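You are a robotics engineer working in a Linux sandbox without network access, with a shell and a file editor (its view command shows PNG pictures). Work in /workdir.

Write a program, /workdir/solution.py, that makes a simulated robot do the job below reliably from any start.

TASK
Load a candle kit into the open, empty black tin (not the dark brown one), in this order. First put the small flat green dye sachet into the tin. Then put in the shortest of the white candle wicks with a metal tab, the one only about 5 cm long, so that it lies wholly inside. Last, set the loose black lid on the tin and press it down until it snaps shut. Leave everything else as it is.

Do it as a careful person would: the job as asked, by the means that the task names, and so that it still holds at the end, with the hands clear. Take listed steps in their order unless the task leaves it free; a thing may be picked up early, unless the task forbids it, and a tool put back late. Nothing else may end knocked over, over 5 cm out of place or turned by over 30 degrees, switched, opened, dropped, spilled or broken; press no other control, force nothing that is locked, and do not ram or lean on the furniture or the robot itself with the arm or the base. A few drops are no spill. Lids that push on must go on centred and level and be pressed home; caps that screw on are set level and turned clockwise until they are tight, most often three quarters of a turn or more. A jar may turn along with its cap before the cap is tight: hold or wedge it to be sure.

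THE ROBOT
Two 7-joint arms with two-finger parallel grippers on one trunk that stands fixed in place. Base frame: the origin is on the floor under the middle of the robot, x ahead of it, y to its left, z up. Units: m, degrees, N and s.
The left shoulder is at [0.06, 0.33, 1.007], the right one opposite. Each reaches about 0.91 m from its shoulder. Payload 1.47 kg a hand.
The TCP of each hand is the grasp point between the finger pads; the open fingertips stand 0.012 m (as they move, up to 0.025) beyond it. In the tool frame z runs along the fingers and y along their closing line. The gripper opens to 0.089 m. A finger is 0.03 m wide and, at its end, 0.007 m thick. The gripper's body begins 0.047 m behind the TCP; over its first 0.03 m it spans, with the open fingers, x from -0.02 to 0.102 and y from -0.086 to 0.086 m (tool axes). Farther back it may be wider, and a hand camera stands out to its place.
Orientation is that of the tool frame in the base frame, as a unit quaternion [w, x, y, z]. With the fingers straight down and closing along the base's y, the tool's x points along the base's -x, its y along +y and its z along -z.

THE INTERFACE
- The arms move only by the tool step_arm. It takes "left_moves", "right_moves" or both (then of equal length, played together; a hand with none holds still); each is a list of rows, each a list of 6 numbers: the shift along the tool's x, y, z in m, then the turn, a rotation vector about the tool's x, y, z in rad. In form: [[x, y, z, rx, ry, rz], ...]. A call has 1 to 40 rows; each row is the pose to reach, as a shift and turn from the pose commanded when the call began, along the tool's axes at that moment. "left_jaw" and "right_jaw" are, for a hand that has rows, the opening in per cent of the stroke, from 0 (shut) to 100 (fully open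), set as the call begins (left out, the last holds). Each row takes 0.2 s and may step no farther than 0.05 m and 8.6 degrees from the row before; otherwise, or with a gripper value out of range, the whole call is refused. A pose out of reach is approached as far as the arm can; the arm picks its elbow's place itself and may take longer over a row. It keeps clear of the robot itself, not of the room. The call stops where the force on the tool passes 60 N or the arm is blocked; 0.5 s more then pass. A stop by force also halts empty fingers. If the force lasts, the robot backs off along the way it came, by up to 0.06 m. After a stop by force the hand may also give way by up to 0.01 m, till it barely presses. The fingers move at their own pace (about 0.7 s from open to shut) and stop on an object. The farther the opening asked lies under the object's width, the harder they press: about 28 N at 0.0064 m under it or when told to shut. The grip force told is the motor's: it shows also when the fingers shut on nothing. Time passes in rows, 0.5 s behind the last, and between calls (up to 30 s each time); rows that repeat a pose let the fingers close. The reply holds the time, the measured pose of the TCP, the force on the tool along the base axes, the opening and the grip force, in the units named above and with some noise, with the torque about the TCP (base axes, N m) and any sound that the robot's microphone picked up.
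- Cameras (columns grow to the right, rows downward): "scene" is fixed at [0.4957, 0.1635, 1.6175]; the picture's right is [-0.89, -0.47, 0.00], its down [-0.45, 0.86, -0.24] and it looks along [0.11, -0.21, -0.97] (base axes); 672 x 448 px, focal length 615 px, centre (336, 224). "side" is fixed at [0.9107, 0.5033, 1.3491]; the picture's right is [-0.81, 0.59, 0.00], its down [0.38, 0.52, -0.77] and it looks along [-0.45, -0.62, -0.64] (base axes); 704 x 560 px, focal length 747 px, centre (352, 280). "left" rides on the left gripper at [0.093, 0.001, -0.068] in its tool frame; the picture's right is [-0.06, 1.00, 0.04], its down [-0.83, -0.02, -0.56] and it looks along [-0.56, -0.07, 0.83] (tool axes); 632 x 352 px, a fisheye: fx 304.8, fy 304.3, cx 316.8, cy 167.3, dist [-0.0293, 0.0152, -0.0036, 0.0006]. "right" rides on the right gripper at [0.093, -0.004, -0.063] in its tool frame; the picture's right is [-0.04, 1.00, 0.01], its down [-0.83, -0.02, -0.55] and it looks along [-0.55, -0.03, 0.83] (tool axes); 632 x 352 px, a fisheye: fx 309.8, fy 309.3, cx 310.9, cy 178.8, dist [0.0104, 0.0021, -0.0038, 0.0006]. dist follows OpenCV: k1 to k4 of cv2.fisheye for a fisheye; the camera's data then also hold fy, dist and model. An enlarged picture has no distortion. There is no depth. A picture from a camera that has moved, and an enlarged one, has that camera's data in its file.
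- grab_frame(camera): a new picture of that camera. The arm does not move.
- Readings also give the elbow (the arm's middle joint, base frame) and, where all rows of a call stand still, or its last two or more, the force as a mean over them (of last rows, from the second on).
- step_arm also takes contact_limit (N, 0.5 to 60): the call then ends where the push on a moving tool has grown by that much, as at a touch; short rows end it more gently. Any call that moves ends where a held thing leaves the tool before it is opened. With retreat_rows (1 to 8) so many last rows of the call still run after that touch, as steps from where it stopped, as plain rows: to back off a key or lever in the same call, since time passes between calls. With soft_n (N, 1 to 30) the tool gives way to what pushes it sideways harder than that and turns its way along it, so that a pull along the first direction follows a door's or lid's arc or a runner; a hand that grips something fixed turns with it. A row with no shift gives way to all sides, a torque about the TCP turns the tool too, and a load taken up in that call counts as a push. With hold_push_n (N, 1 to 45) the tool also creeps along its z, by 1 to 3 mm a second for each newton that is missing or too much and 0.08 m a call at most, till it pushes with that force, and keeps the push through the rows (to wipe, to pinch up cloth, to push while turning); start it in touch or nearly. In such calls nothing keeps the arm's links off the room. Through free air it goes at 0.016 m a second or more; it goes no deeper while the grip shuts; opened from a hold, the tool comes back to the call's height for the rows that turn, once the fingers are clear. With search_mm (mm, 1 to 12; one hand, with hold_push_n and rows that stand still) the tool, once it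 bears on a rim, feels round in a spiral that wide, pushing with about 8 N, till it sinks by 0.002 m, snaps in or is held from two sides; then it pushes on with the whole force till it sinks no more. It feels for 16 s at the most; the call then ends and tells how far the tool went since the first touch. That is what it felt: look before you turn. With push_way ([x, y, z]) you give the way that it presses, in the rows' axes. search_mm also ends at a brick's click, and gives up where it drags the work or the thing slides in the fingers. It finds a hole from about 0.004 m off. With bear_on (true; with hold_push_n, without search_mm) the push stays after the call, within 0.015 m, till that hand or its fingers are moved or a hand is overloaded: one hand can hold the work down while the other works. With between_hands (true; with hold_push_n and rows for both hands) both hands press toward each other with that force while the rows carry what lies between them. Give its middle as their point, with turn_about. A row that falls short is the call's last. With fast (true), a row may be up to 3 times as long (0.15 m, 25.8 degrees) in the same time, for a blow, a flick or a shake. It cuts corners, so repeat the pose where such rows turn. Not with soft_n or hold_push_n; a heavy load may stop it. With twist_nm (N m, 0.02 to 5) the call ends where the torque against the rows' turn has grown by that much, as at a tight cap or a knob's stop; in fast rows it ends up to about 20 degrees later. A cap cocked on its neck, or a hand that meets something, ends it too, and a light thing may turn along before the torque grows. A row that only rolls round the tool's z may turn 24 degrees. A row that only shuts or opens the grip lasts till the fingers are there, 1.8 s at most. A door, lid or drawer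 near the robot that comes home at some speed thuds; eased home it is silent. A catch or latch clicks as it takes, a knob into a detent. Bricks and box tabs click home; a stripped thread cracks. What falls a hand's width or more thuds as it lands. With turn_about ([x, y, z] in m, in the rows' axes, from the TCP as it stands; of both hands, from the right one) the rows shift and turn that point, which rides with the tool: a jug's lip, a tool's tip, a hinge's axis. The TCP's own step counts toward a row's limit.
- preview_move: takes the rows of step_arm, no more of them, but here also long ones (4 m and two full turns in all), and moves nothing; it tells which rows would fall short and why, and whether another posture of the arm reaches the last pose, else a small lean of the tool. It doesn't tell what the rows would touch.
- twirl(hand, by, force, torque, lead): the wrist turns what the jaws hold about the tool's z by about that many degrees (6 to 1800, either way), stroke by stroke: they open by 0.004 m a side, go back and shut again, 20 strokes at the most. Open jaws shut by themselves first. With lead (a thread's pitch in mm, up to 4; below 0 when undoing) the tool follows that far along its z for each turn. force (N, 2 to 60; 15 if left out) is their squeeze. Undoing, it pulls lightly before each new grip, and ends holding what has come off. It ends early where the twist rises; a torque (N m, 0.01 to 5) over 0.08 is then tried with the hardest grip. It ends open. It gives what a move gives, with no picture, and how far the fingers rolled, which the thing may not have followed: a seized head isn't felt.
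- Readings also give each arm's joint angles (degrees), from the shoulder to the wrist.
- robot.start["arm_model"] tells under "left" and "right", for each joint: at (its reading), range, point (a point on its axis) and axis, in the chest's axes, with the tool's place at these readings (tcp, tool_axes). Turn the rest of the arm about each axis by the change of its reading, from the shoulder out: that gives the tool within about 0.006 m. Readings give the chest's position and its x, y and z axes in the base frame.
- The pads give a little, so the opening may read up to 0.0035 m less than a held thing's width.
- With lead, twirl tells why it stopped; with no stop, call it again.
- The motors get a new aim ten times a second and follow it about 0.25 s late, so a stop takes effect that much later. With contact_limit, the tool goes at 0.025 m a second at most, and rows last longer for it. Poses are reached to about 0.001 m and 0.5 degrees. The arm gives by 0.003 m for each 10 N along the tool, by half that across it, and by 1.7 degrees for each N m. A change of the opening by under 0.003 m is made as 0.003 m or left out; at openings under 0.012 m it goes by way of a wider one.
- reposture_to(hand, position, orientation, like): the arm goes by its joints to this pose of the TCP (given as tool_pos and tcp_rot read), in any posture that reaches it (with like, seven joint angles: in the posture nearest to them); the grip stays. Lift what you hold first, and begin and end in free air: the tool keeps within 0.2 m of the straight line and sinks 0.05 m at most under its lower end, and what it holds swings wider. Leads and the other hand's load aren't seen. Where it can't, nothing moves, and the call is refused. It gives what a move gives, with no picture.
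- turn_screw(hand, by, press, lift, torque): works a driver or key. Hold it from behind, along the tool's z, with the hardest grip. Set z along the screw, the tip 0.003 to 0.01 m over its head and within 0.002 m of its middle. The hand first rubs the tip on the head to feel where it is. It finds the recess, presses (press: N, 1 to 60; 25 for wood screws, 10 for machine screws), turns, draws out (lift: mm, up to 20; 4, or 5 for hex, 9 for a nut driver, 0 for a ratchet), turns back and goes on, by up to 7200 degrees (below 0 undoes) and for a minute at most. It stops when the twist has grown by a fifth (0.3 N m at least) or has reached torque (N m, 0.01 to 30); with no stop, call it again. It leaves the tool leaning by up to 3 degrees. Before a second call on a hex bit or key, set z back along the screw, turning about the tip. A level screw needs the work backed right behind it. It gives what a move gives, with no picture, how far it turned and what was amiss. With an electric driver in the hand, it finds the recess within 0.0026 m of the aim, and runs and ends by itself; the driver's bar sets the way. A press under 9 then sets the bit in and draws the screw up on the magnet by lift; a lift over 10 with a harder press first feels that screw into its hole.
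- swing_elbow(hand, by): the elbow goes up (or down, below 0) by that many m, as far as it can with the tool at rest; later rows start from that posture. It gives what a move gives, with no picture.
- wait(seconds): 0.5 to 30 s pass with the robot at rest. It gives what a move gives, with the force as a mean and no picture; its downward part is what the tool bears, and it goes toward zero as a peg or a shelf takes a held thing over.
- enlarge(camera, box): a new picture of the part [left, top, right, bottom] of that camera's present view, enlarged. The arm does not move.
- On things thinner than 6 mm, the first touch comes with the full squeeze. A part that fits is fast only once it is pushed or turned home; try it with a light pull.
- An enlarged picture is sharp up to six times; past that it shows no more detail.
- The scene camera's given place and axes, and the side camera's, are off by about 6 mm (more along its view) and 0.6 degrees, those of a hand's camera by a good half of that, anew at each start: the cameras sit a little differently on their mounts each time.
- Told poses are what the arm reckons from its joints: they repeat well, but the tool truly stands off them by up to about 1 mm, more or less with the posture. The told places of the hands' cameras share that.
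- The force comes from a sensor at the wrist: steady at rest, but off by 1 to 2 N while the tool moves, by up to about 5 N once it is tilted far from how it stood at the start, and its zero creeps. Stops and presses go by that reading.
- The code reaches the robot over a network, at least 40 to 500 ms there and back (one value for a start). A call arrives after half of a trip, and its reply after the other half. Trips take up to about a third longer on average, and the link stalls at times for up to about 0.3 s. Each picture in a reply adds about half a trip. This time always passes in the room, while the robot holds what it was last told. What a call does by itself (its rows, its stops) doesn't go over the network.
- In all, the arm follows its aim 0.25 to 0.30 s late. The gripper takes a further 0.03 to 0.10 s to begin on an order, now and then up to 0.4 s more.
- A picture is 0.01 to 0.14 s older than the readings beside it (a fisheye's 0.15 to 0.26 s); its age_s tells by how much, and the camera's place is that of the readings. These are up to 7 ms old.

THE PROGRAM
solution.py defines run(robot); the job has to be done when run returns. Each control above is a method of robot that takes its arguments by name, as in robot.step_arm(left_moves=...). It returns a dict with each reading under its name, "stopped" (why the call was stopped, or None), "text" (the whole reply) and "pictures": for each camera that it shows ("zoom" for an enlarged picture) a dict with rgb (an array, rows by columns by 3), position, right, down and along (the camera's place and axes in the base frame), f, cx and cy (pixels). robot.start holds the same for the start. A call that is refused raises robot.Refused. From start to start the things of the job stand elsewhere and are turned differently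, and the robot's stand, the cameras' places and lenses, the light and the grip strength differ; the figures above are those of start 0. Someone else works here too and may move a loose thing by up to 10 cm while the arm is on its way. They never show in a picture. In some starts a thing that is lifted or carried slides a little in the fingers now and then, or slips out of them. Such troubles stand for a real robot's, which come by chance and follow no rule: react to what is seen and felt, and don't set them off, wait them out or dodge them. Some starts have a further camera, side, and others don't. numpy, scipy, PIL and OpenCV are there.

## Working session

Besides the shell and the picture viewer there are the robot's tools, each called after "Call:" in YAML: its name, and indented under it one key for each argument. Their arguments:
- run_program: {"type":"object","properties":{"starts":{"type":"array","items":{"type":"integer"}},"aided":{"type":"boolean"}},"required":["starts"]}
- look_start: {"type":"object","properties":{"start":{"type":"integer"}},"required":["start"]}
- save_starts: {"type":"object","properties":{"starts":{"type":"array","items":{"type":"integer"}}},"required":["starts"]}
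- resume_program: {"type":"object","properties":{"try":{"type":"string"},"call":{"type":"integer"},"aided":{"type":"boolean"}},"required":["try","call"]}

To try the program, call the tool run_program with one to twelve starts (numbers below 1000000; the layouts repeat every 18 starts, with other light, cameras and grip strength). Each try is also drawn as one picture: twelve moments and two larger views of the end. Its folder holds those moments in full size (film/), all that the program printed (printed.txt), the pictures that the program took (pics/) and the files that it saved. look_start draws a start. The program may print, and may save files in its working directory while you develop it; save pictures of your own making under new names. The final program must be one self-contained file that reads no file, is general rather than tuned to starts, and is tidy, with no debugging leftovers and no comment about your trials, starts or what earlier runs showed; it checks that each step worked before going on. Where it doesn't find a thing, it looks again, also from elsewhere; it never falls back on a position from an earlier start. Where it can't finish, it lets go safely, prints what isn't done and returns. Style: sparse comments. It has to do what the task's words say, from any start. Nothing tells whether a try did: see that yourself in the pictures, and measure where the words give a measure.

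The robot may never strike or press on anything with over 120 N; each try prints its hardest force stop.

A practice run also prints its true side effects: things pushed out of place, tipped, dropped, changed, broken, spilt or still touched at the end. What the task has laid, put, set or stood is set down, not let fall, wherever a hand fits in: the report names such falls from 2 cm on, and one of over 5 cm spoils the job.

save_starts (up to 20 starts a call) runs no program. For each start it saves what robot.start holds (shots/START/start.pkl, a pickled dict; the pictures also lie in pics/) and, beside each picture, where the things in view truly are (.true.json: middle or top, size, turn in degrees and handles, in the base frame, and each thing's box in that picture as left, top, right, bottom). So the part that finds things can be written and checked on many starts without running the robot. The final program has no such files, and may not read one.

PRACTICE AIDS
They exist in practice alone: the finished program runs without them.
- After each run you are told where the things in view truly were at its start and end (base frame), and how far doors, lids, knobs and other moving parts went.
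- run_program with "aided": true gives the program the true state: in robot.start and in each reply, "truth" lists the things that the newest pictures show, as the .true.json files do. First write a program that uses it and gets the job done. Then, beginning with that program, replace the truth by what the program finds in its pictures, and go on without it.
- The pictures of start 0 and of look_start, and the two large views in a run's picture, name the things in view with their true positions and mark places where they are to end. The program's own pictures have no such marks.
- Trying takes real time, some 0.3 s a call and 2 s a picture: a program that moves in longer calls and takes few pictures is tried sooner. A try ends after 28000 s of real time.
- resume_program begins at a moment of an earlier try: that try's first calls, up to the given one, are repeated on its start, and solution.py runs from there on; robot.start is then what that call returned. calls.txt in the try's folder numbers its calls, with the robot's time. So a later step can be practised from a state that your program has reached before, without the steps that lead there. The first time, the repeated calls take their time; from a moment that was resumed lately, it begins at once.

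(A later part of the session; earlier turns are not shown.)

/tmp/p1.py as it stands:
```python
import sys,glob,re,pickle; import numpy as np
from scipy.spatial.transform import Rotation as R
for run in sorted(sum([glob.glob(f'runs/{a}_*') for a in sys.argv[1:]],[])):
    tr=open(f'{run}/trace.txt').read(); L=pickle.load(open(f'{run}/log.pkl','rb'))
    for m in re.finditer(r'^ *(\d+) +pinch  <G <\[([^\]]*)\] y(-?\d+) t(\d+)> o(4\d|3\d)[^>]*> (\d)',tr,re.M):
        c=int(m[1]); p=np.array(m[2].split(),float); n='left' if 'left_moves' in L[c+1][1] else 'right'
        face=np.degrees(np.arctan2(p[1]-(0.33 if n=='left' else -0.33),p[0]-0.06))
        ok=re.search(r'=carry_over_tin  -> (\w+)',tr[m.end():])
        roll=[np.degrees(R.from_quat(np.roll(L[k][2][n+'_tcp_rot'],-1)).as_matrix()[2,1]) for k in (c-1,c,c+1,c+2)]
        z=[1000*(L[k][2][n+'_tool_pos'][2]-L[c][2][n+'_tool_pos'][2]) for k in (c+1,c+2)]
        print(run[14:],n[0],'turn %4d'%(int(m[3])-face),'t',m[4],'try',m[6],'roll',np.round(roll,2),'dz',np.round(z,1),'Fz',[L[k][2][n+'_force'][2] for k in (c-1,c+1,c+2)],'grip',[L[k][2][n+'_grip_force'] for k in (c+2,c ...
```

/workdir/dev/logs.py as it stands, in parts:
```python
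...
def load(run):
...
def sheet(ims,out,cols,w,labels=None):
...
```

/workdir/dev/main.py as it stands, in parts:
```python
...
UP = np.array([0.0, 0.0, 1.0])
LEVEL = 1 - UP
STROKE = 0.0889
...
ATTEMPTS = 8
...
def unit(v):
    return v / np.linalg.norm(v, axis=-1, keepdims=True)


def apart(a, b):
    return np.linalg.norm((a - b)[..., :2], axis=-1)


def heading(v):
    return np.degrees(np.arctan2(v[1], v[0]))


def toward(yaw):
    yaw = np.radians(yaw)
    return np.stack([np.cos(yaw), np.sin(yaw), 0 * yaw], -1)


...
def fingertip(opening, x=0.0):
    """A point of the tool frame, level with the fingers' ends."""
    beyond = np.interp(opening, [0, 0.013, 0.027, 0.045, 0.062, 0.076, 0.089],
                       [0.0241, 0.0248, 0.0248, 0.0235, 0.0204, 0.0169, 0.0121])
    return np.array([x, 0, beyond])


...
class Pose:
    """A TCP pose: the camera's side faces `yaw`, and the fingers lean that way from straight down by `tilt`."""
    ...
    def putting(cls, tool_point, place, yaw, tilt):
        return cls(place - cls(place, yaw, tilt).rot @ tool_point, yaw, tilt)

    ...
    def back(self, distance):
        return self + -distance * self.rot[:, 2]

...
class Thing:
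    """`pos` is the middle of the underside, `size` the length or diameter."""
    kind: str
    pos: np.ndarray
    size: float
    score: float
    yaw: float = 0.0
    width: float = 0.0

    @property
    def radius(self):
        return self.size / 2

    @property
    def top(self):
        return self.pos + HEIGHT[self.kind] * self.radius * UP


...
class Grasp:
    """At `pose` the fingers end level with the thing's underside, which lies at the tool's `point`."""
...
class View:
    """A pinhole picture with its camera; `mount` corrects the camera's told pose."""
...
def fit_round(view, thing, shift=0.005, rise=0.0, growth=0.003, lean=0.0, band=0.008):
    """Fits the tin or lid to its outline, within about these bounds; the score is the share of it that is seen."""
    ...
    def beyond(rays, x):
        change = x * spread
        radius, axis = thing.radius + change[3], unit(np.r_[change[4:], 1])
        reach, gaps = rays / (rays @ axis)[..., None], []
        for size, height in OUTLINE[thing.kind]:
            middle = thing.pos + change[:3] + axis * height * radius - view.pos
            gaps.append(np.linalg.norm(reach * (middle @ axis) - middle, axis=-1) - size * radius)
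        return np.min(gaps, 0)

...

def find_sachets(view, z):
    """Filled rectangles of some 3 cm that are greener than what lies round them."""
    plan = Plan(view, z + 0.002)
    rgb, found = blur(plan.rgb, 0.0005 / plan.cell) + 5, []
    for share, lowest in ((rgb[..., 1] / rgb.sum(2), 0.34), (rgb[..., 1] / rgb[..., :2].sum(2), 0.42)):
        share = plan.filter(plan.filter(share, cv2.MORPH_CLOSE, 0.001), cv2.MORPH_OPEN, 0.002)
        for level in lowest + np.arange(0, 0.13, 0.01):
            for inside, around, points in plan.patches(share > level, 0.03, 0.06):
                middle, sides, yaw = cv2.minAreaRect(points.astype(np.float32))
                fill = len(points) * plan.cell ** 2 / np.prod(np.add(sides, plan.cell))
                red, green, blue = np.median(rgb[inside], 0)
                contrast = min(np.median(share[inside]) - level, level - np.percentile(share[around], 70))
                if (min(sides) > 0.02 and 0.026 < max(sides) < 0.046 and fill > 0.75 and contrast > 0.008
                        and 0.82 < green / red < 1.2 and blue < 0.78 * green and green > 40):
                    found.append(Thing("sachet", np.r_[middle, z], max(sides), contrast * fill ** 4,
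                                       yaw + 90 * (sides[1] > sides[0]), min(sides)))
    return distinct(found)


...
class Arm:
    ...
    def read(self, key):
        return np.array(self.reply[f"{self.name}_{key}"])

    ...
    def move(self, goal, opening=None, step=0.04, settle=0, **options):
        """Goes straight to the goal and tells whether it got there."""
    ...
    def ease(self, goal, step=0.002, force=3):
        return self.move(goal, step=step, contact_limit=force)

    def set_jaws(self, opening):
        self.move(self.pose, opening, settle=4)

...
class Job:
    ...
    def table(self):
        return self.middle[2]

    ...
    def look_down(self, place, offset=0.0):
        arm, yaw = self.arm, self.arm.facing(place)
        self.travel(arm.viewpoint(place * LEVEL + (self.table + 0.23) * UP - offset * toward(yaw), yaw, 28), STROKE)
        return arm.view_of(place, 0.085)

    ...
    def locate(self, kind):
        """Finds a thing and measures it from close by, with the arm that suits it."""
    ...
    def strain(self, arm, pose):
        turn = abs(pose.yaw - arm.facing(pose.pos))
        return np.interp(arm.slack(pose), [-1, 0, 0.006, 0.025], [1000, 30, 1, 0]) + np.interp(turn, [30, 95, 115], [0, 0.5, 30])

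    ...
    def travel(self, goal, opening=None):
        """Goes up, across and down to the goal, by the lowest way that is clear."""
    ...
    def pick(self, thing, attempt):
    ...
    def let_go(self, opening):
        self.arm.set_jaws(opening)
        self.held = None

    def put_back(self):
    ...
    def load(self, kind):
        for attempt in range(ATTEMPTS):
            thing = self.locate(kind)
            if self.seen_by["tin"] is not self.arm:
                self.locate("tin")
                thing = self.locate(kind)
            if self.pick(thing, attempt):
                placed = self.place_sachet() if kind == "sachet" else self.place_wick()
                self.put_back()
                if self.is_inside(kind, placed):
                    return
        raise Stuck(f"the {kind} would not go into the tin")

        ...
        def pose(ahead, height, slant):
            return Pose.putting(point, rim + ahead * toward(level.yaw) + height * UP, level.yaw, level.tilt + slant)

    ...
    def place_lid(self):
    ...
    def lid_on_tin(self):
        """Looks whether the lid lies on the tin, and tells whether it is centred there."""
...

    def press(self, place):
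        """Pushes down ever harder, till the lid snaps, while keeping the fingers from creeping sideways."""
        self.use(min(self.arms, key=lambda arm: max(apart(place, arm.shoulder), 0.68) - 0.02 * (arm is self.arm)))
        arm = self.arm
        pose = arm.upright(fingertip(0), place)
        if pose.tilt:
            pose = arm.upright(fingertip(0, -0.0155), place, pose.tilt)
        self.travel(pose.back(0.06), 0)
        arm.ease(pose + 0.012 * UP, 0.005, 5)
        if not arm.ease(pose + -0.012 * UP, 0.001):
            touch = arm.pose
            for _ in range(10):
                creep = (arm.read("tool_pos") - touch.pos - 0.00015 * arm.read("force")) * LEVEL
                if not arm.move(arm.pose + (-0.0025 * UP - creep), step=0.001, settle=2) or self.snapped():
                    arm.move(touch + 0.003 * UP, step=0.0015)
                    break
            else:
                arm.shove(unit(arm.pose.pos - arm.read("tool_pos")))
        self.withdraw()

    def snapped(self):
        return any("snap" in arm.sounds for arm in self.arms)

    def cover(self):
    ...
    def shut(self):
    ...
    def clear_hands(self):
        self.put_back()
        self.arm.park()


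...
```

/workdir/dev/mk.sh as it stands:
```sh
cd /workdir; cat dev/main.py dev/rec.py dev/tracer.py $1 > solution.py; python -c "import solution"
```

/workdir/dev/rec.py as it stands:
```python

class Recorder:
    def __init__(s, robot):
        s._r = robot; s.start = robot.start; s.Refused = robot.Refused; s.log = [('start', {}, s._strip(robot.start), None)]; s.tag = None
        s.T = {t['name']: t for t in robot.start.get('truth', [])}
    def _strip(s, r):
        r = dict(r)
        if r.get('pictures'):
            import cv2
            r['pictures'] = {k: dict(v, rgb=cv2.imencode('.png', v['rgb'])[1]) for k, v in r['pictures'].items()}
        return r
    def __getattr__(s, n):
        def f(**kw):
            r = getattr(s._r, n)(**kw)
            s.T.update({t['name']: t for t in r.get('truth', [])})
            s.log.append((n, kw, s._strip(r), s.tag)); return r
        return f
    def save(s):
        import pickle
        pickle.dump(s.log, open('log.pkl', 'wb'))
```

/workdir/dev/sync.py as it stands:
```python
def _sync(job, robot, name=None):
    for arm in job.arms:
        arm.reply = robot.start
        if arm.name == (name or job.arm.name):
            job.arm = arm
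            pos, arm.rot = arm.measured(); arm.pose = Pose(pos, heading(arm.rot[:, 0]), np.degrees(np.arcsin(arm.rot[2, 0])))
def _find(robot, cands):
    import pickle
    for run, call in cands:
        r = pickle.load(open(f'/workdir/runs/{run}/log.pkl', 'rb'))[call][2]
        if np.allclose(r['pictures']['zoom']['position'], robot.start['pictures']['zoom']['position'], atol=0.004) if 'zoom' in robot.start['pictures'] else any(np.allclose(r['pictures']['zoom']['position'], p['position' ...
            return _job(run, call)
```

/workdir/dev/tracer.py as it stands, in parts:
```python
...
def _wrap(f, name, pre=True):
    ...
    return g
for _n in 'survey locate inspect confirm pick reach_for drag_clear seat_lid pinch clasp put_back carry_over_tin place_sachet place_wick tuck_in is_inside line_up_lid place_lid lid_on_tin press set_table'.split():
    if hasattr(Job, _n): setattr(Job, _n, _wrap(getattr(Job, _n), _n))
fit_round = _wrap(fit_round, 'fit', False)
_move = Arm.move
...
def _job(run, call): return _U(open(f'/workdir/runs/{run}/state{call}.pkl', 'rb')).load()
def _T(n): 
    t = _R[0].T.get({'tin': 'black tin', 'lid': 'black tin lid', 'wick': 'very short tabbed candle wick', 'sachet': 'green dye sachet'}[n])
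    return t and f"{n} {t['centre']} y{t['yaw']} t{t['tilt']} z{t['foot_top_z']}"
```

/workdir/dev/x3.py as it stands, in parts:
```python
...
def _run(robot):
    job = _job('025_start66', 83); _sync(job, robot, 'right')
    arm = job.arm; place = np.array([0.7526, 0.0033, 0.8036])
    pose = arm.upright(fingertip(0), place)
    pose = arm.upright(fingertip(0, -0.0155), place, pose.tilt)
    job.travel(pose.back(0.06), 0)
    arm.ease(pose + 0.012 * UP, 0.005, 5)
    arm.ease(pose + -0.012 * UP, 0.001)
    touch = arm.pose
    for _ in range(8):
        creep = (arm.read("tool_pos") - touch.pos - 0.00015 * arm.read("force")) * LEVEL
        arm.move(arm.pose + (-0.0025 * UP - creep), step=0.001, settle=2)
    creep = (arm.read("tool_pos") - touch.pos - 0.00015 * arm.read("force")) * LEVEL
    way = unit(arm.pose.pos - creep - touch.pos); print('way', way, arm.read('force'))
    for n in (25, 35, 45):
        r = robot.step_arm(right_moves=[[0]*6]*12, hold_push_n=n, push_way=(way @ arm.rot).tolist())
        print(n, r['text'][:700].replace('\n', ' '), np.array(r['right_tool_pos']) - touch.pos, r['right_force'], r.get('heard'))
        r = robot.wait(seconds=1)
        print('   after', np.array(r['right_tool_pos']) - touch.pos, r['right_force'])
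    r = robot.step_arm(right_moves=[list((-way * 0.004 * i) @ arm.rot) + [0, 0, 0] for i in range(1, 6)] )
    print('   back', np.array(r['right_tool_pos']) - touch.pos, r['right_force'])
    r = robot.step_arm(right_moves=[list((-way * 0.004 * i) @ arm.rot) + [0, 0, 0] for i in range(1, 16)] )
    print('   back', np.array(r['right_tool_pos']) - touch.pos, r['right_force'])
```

View /workdir/runs/031_start88/film.png

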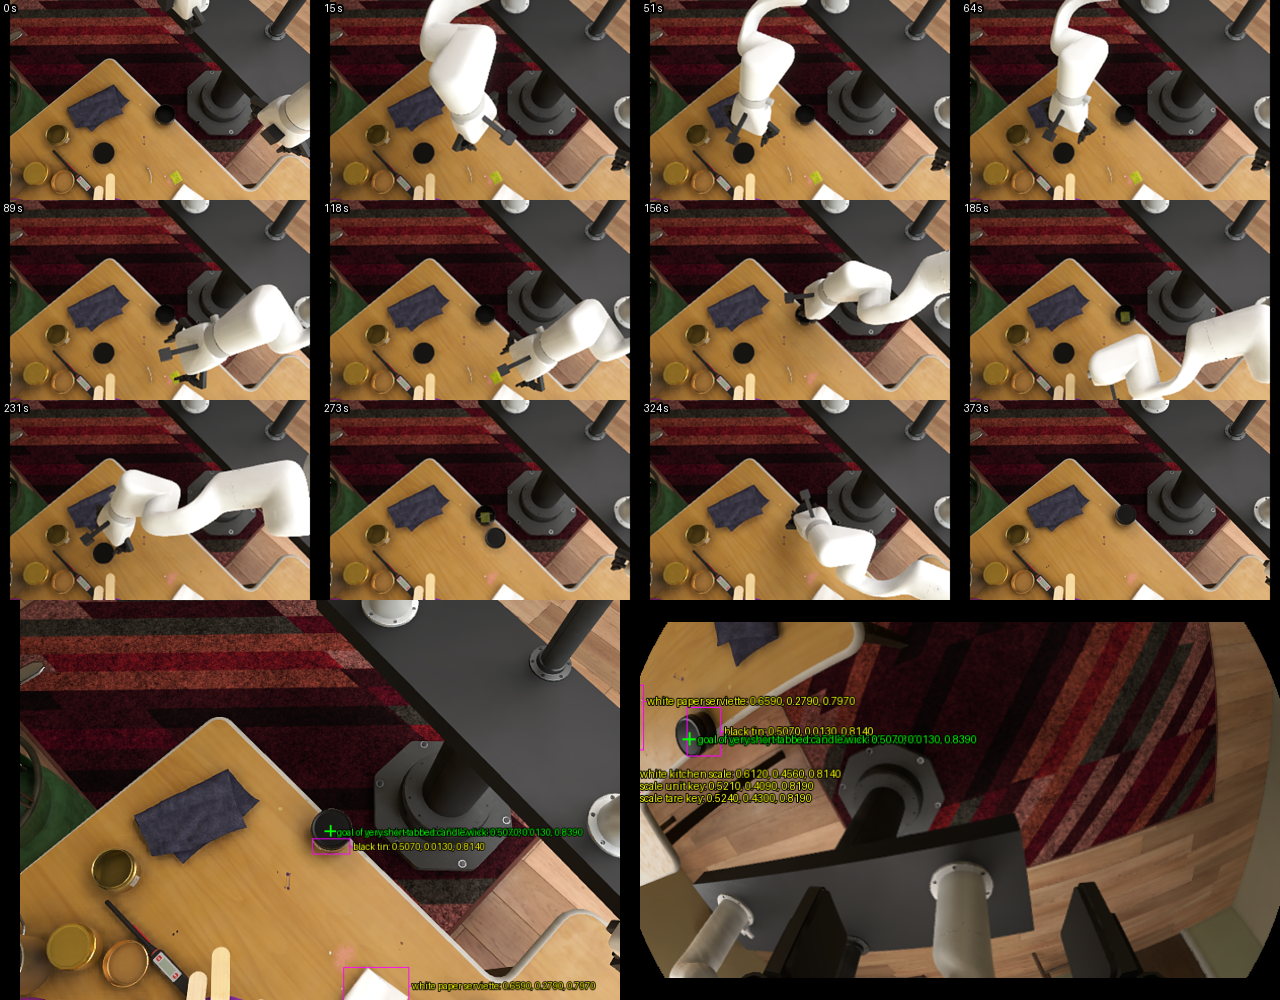

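```bash
cd /workdir; for r in runs/01[67]_* runs/02[57]_* runs/031_*; do echo -n "${r#runs/???_start}: "; awk '/ clasp /{f=1} /put_back/{f=0} f' $r/trace.txt | grep -o ' w[0-9.]*/[0-9][0-9]\.' | sed 's/ w//;s/\/.*//' | uniq | tr '\n' ' '; echo -n "| "; done; echo; grep -c 'held thing left' runs/01[67]_*/trace.txt runs/02[57]_*/trace.txt runs/031_*/trace.txt | grep -v ':0'; python /tmp/p1.py 031 | cut -c1-30,75-
```

```text
55: | 56: 68.7 | 54: 65.3 64.5 64.7 64.5 | 57: 63.2 | 58: 63.3 | 59: 61.1 | 60: | 61: 65.7 | 62: 70.3 | 63: 72.1 | 64: 63.6 | 65: 71.2 | 66: 68.3 | 67: | 68: 72.4 71.9 | 69: 70.4 | 70: 72.4 | 71: 64.0 63.6 | 72: 65.1 64.8 | 73: 63.6 | 74: 68.8 | 75: 63.6 | 76: 63.2 | 77: 61.2 | 78: 61.9 | 79: 65.5 | 84: 68.8 | 85: | 103: 70.4 70.1 | 121: 70.0 | 80: 70.3 | 81: 71.6 | 82: 65.3 | 83: 71.1 | 86: 73.0 71.8 71.1 | 87: 70.4 | 88: 72.3 71.5 72.3 | 89: 62.7 | 90: 65.9 65.6 | 
runs/017_start60/trace.txt:2
runs/031_start88/trace.txt:1
103 r turn  -16 t 25 try 0 rol.4, 2.9, 4.1] grip [10.1, 10.1, 10.1] True
121 r turn  -16 t 25 try 0 rol[0.1, 2.8, 4.8] grip [5.2, 5.3, 5.4] True
80 l turn   10 t 25 try 0 roll, 2.4, 3.8] grip [0.1, 20.6, 20.6] True
81 r turn  -22 t 25 try 0 roll-0.4, 2.6, 5.2] grip [4.3, 3.2, 4.1] True
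82 l turn  -12 t 18 try 0 roll, 3.5, 5.2] grip [0.7, 16.1, 16.4] True
83 l turn  -19 t 25 try 0 roll-0.2, 3.5, 4.8] grip [1.3, 17.4, 17.4] True
86 r turn    7 t 25 try 0 roll, 2.3, 5.6] grip [0.1, 16.8, 17.2] True
87 r turn  -18 t 25 try 0 roll0.2, 2.9, 7.0] grip [11.3, 10.9, 11.5] True
88 l turn    4 t 25 try 0 roll [0.2, 3.9, 6.9] grip [0.0, 19.7, 20.2] True
89 l turn  -24 t 25 try 0 roll0.1, 2.8, 4.4] grip [9.5, 9.9, 9.8] True
90 l turn   32 t 25 try 0 roll [0.2, 3.3, 4.2] grip [2.3, 3.0, 3.0] True
```

```bash
cd /workdir; awk '/ clasp /{f=1} /=lid_on_tin/{f=0} f' runs/031_start86/trace.txt | cut -c1-175; cat dev/sync.py > dev/x5.py; cat >> dev/x5.py <<'E'
def _run(robot):
    job = _job('025_start66', 83)
    for off, yaw in _CASES:
        try:
            for a in range(3):
                if job.pick(job.locate('lid'), a): break
            arm, g = job.arm, job.held
            arm.move(arm.pose + 0.015 * UP, step=0.004)
            tin = job.known['tin']
            job.travel(Pose.putting(g.point, tin.top + 0.008 * UP + off * toward(yaw), 10, g.pose.tilt))
            job.let_go(STROKE); arm.move(arm.pose + 0.02 * UP)
            job.known['lid'].pos = np.r_[0.8142, -0.0984, job.table]
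            n = len(robot.log)
            on = job.lid_on_tin()
            print('DROP', off, yaw, 'call', n, 'on', on, _T('lid'), _T('tin'))
            if not on: job.cover()
            print('   recovered in', len(robot.log) - n, _T('lid'), _T('tin'))
        except Stuck as e:
            print('   STUCK', e, _T('lid'), _T('tin')); break
    else:
        job.shut(); print('shut')
    job.clear_hands()
_CASES = [(0.012, -90), (0.025, -120), (0.04, -120), (0.055, -120)]
E
sh dev/mk.sh dev/x5.py
```

```text
 90  clasp  <G <[ 0.7659 -0.0968  0.8143] y0 t28> o87 c0.0> 0
 91   . r <[ 0.7659 -0.0968  0.8153] y0 t28> e[ 0.8 -0.1 -0.2] F[-0.3  0.1 -0.6] w88.9/0.1  
 92   =fit  <lid [ 0.7646 -0.0968  0.7914] d72.6 s1.00 y0> 0.002 0 0.001 -> <lid [ 0.7651 -0.0966  0.7914] d73.3 s0.96 y0>
 93   . r <[ 0.7659 -0.0968  0.8153] y0 t28> e[ 0.7 -0.2 -0. ] F[-0.1  0.1 -0.6] w73.0/24.4  
 93  =clasp  -> True
 94  . r <[ 0.7659 -0.0968  0.8223] y0 t28> e[ 0.5 -0.2 -0.1] F[ 0.   0.3 -0.7] w73.0/25.0  
 94 =pick  -> True
 94 place_lid 
 94  line_up_lid 
 95   . r <[ 0.7659 -0.0968  0.862 ] y0 t28> e[0.2 0.3 0. ] F[ 0.2  0.5 -0.5] w73.0/25.1  
 96   . r <[ 0.5514 -0.1842  0.862 ] y84 t28> e[-0.1  1.4 -0.3] F[ 0.   0.2 -0.7] w71.8/23.8  
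 97   =fit  <tin [ 0.5591 -0.1043  0.7914] d70.0 s1.00 y0> 0.005 0 0.001 -> <tin [ 0.5593 -0.1036  0.7914] d71.8 s1.00 y0>
 98   =fit  <lid [ 0.551  -0.1845  0.838 ] d73.3 s0.96 y0> 0.003 0.0005 0 0.02 -> <lid [ 0.5503 -0.1859  0.8378] d73.3 s0.81 y0>
 98  =line_up_lid  -> <[ 0.5605 -0.1006  0.8551] y84 t28>
 98  seat_lid  <[ 0.5605 -0.1006  0.8551] y84 t28> 12
 99   . r <[ 0.5593 -0.1125  0.8702] y84 t40> e[-0.2  1.  -0.4] F[ 0.1  0.2 -0.7] w71.1/17.1  
100   . r <[ 0.5593 -0.1125  0.8502] y84 t40> e[0.1 1.2 5.4] F[-0.5  0.6 -0.3] w71.1/17.6  STOP d): the force on the tool changed by as mu
101   . r <[ 0.5594 -0.1113  0.8566] y84 t40> e[-0.1  0.2  0. ] F[-0.4  0.4 -0.4] w71.1/17.2  
102   . r <[ 0.5602 -0.1036  0.8566] y84 t40> e[-0.3 -0.7  0.2] F[ 0.1  0.2 -0.3] w71.1/17.1  
103   . r <[ 0.561  -0.0956  0.8491] y84 t28> e[-0.1 -0.2  0.6] F[ 0.3  0.4 -0.9] w71.1/16.8  
104   . r <[ 0.5609 -0.0961  0.8391] y84 t28> e[0.9 0.8 8.7] F[-0.4  0.5  0.7] w71.1/16.7  STOP ): the force on the tool changed by as muc
104  =seat_lid  -> True
105  . r <[ 0.5618 -0.0953  0.8488] y84 t28> e[-1.2 -0.5 -0.3] F[ 0.3  0.1 -0.7] w71.1/17.3  
106  . r <[ 0.5615 -0.1006  0.8488] y84 t28> e[-1.1  0.1  0. ] F[0.3 0.2 0. ] w71.1/17.0  
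107  . r <[ 0.5615 -0.1006  0.8488] y84 t28> e[-0.7 -0.9 -0.5] F[-0.2  0.4 -0.2] w86.3/0.1  
108  . r <[ 0.5615 -0.1006  0.8688] y84 t28> e[-0.6 -0.8 -0.1] F[ 0.2  0.3 -0.3] w86.3/0.1  
108 put_back 
108 lid_on_tin 
109  . r <[ 0.5615 -0.1006  0.9225] y84 t28> e[-0.4 -0.8 -0.3] F[ 0.2  0.3 -0.6] w86.3/0.0  
110  . r <[ 0.5135 -0.1248  0.9225] y24 t28> e[-0.7 -0.5 -1. ] F[ 0.3  0.7 -0.3] w86.3/0.1  
111  =fit  <lid [ 0.56   -0.1055  0.8252] d68.0 s0.98 y0> -> <lid [ 0.5602 -0.1046  0.8252] d73.0 s1.00 y0>
```

Call:
resume_program:
  try: "025_start66"
  call: 83
  aided: true

```text
start 66: the program ran to its end; ended at 279 s after 78 calls; force stops 0; side effects: none; picture: runs/032_start66/film.png
truly, at the start (base frame, m): green dye sachet middle [0.589, -0.055, 0.762], turned -121.0 degrees; black tin middle [0.752, 0.004, 0.779], turned -113.0 degrees; very short tabbed candle wick middle [0.601, -0.133, 0.764], turned -62.0 degrees; scale unit key middle [0.615, 0.303, 0.784], slid to -0.0 (shut 0.0, open 0.001); scale tare key middle [0.615, 0.323, 0.784], slid to -0.0 (shut 0.0, open 0.001); scale power key middle [0.616, 0.344, 0.784], slid to -0.0 (shut 0.0, open 0.001); white paper serviette middle [0.739, 0.193, 0.763], its own corners [[0.666, 0.217, 0.761], [0.673, 0.225, 0.762], [0.801, 0.24, 0.762], [0.791, 0.245, 0.762]], 53% lying open; white kitchen scale middle [0.696, 0.359, 0.779], turned -91.0 degrees; dark blue rag middle [0.728, -0.231, 0.768], its own corners [[0.63, -0.179, 0.763], [0.676, -0.158, 0.765], [0.826, -0.226, 0.763], [0.796, -0.181, 0.763]], 55% lying open; wick sticker middle [0.827, 0.18, 0.761], turned -85.0 degrees
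truly, at the end (base frame, m): green dye sachet middle [0.752, 0.002, 0.766], turned -64.0 degrees; black tin middle [0.752, 0.004, 0.779], turned -113.0 degrees; very short tabbed candle wick middle [0.756, 0.0, 0.769], turned 22.0 degrees; scale power key middle [0.616, 0.344, 0.784], slid to -0.0 (shut 0.0, open 0.001); scale tare key middle [0.615, 0.323, 0.784], slid to -0.0 (shut 0.0, open 0.001); scale unit key middle [0.615, 0.303, 0.784], slid to -0.0 (shut 0.0, open 0.001); white kitchen scale middle [0.696, 0.359, 0.779], turned -91.0 degrees
truly, parts that move: scale unit key slides from 0 (shut) to 1 (open) mm: -0 at the start, -0 to -0 on the way, -0 at the end; scale tare key slides from 0 (shut) to 1 (open) mm: -0 at the start, -0 to -0 on the way, -0 at the end; scale power key slides from 0 (shut) to 1 (open) mm: -0 at the start, -0 to -0 on the way, -0 at the end; lighter button slides from 0 (shut) to 4 (open) mm: -0 at the start, -0 to -0 on the way, -0 at the end; thermometer unit key slides from 0 (shut) to 1 (open) mm: -0 at the start, -0 to -0 on the way, -0 at the end; thermometer power key slides from 0 (shut) to 1 (open) mm: -0 at the start, -0 to -0 on the way, -0 at the end
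DROP 0.012 -90 call 21 on False lid [0.747, -0.03, 0.789] y-125.0 t44 z[0.754, 0.824] tin [0.752, 0.004, 0.779] y-113.0 t0 z[0.761, 0.798]
   STUCK the lid was not found lid [0.747, -0.03, 0.789] y-125.0 t44 z[0.754, 0.824] tin [0.752, 0.004, 0.779] y-113.0 t0 z[0.761, 0.798]
calls 79 picks 1 lineups 0 presses 0 tucks 0 drags 0
```

```bash
cd /workdir; grep -vE '^ *[0-9]* *\. ' runs/032_start66/trace.txt | awk '/lid_on_tin/{f=1} f' | cut -c1-170 | head -24; python - <<'E'
import sys; sys.path.insert(0,'/workdir/dev')
from logs import *
L=[(i,e) for i,e in enumerate(load('032_start66')) if i>21 and e['call']=='enlarge'][:8]
sheet([e['pic']['rgb'] for i,e in L],'m1.png',4,330,[f'{i} {e["tag"]}' for i,e in L])
E
```

```text
 20 lid_on_tin 
 23  =fit  <lid [0.7515 0.004  0.7916] d62.0 s0.68 y0> -> <lid [0.7521 0.0033 0.7916] d65.2 s0.67 y0>
 23  locate  tin
 23   inspect  <tin [0.752  0.0031 0.7605] d66.9 s1.00 y0>
 25    =fit  <tin [0.752  0.0035 0.7605] d65.0 s0.68 y0> -> <tin [0.7521 0.0033 0.7605] d67.0 s0.66 y0>
 25    =fit  <tin [ 0.755  -0.028   0.7605] d50.0 s0.55 y0> -> <tin [ 0.7593 -0.0299  0.7605] d48.4 s0.33 y0>
 25   =inspect  -> <tin [0.7521 0.0033 0.7605] d67.0 s0.66 y0>
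 25  =locate  -> <tin [0.7521 0.0033 0.7605] d67.0 s0.66 y0>
 25 =lid_on_tin  -> False
 25 locate  lid
 25  inspect  <lid [ 0.8142 -0.0984  0.7605] d69.3 s1.00 y0>
 33  inspect  <lid [ 0.755  -0.024   0.7605] d71.0 s0.59 y0>
 35   =fit  <lid [0.751  0.0065 0.7605] d71.0 s0.67 y0> -> <lid [0.7514 0.0061 0.7605] d75.6 s0.66 y0>
 35   =fit  <lid [ 0.7465 -0.028   0.7605] d65.0 s0.58 y0> -> <lid [ 0.7529 -0.0273  0.7605] d65.3 s0.22 y0>
 37   =fit  <lid [0.7525 0.002  0.7605] d74.0 s0.68 y0> -> <lid [0.7519 0.0023 0.7605] d75.4 s0.66 y0>
 37   confirm  <lid [0.7519 0.0023 0.7605] d75.4 s0.66 y0>
 39    =fit  <lid [0.7519 0.0023 0.7605] d75.4 s0.66 y0> -> <lid [ 0.7572 -0.005   0.7605] d75.7 s0.62 y0>
 39   =confirm  -> False
 42  inspect  <lid [ 0.7495 -0.026   0.7605] d65.0 s0.57 y0>
 44   =fit  <lid [0.7525 0.008  0.7605] d71.0 s0.68 y0> -> <lid [0.752  0.0064 0.7605] d75.5 s0.68 y0>
 44   =fit  <lid [ 0.748  -0.028   0.7605] d65.0 s0.59 y0> -> <lid [ 0.7533 -0.0272  0.7605] d65.4 s0.22 y0>
 46   =fit  <lid [0.7525 0.0035 0.7605] d71.0 s0.68 y0> -> <lid [0.7517 0.0024 0.7605] d75.4 s0.68 y0>
 46   =fit  <lid [ 0.742  -0.028   0.7605] d62.0 s0.53 y0> -> <lid [ 0.7379 -0.0275  0.7605] d59.2 s0.22 y0>
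 46   confirm  <lid [0.7517 0.0024 0.7605] d75.4 s0.68 y0>
```

View /workdir/pics/m1.png

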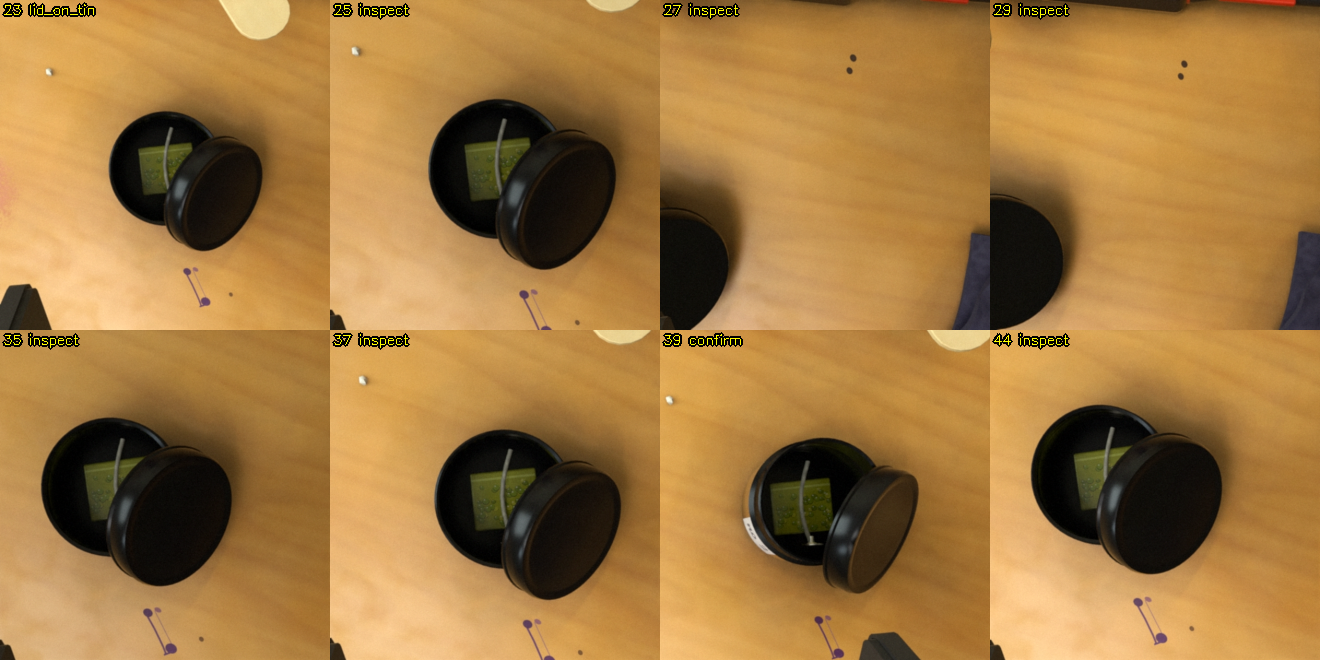

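```bash
cd /workdir; cp dev/main.py dev/main_031.py; python - <<'E'
s=open('dev/main.py').read()
def rep(a,b):
    global s
    assert s.count(a)==1,(s.count(a),a)
    s=s.replace(a,b)
rep('''    """`pos` is the middle of the underside, `size` the length or diameter."""''','''    """`pos` is the middle of the underside, `size` the length or diameter; it falls toward `yaw` by `slope`."""''')
rep('''    width: float = 0.0
''','''    width: float = 0.0
    slope: float = 0.0
''')
rep("unit(np.r_[change[4:], 1])","unit(np.r_[change[4:], 1] + thing.slope * toward(thing.yaw))")
rep('''def find_sachets(view, z):''','''def fit_leaning(view, tin, lid):
    """The best fit of the lid as leaning on the tin's rim, with one edge on the table."""
    fits = []
    for yaw, slant in itertools.product(range(0, 360, 15), np.radians([26, 35, 46])):
        foot = tin.radius + (tin.top[2] - tin.pos[2] - 0.01 / np.cos(slant)) / np.tan(slant)
        pos = tin.pos + (foot - lid.radius * np.cos(slant)) * toward(yaw) + lid.radius * np.sin(slant) * UP
        fits.append(fit_round(view, replace(lid, pos=pos, yaw=yaw, slope=np.tan(slant)), growth=0.0005, lean=0.08))
    return max(fits, key=lambda fit: fit.score)


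def find_sachets(view, z):''')
rep('''    def press(self, place):''','''    def lay_lid_flat(self, home):
        """If the lid has come to lean on the tin, takes it by its sides and lays it down at `home`."""
        arm, tin = self.arm, self.known["tin"]
        lid = fit_leaning(self.look_down(tin.top), tin, self.known["lid"])
        if lid.score < 0.45:
            return
        point, facing = fingertip(lid.size) - [0, 0, 0.006], arm.facing(lid.pos)
        yaw = facing + (heading(lid.pos - tin.pos) - facing + 90) % 180 - 90
        pose = min((Pose.putting(point, lid.pos, yaw, tilt) for tilt in (0, 15, 30)),
                   key=lambda pose: self.strain(arm, pose))
        if self.travel(pose.back(0.09), STROKE) and arm.ease(pose, 0.004):
            self.held = Grasp(lid, pose + (home - lid.pos) * LEVEL, point, lid.size + 0.014, lid.size - 0.009, 0)
            self.known["lid"].pos = home * LEVEL + self.table * UP
            arm.set_jaws(self.held.closing)
        arm.move(arm.pose + 0.055 * UP, step=0.005)
        self.put_back()

    def press(self, place):''')
rep('''        for attempt in range(ATTEMPTS):
            if self.pick(self.locate("lid"), attempt):
                self.place_lid()
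                self.put_back()
                if self.snapped() or self.lid_on_tin():
                    return
''','''        places = []
        for attempt in range(ATTEMPTS):
            places.append(self.locate("lid").pos)
            if self.pick(self.known["lid"], attempt):
                self.place_lid()
                self.put_back()
                if self.snapped() or self.lid_on_tin():
                    return
                self.lay_lid_flat(places[0])
''')
open('dev/main.py','w').write(s)
t=open('dev/tracer.py').read().replace('lid_on_tin press','lid_on_tin lay_lid_flat press').replace("fit_round = _wrap(fit_round, 'fit', False)","_fr = fit_round; _fw = _wrap(fit_round, 'fit', False)\nfit_round = lambda v, t, *a, **k: (_fr if t.slope else _fw)(v, t, *a, **k)\nfit_leaning = _wrap(fit_leaning, 'lean', False)"); open('dev/tracer.py','w').write(t)
t=open('dev/x5.py').read().replace("if not on: job.cover()","if not on:\n                job.lay_lid_flat(np.r_[0.8142, -0.0984, job.table]); print('   flat', _T('lid')); job.cover()"); open('dev/x5.py','w').write(t)
E
python - <<'E'
import sys,time,glob,re; sys.path.insert(0,'/workdir/dev')
from logs import *
import main as S
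np.set_printoptions(precision=4,suppress=True)
L=load('032_start66'); tin=S.Thing('tin',np.array([0.7521,0.0033,0.7605]),0.067,1); lid=S.Thing('lid',tin.pos,0.0693,1)
for i in (23,25,35,39):
    t=time.time(); print(i,S.fit_leaning(S.View(L[i]['pic']),tin,lid),round(time.time()-t,1))
L=load('031_start88'); tin=S.Thing('tin',np.array([0.5095,0.0131,0.7954]),0.070,1); lid=S.Thing('lid',tin.pos,0.0721,1)
print('flat beside',S.fit_leaning(S.View(L[120]['pic']),tin,lid))
for run in ('031_start86','031_start87','031_start89','031_start103'):
    tr=open(f'/workdir/runs/{run}/trace.txt').read(); L=load(run)
    c,p,d=re.findall(r'^ *(\d+) +=inspect  -> <tin \[([^\]]*)\] d([0-9.]+)',tr,re.M)[-1]
    tin=S.Thing('tin',np.array(p.split(),float),float(d)/1000,1); f=S.fit_leaning(S.View(L[int(c)]['pic']),tin,S.Thing('lid',tin.pos,tin.size+.002,1))
    print(run,round(f.score,2),round(S.apart(f.pos,tin.pos),3))
E
sh dev/mk.sh dev/x5.py
```

```text
23 Thing(kind='lid', pos=array([ 0.7481, -0.0288,  0.7854]), size=np.float64(0.0691297093975665), score=np.float64(0.7833333333333333), yaw=270, width=0.0, slope=np.float64(1.0355303137905696)) 3.3
25 Thing(kind='lid', pos=array([ 0.7481, -0.0287,  0.7854]), size=np.float64(0.06915457000364304), score=np.float64(0.7666666666666667), yaw=270, width=0.0, slope=np.float64(1.0355303137905696)) 3.3
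35 Thing(kind='lid', pos=array([ 0.7474, -0.029 ,  0.7804]), size=np.float64(0.07085491868572975), score=np.float64(0.8666666666666667), yaw=255, width=0.0, slope=np.float64(0.7002075382097097)) 3.4
39 Thing(kind='lid', pos=array([ 0.7489, -0.0288,  0.7854]), size=np.float64(0.06852914313805308), score=np.float64(0.49166666666666664), yaw=285, width=0.0, slope=np.float64(1.0355303137905696)) 3.4
flat beside Thing(kind='lid', pos=array([0.5271, 0.084 , 0.8112]), size=np.float64(0.06679712840544907), score=np.float64(0.8083333333333333), yaw=75, width=0.0, slope=np.float64(0.48773258856586144))
031_start86 0.21 0.031
031_start87 0.19 0.032
031_start89 0.17 0.047
031_start103 0.13 0.035
```

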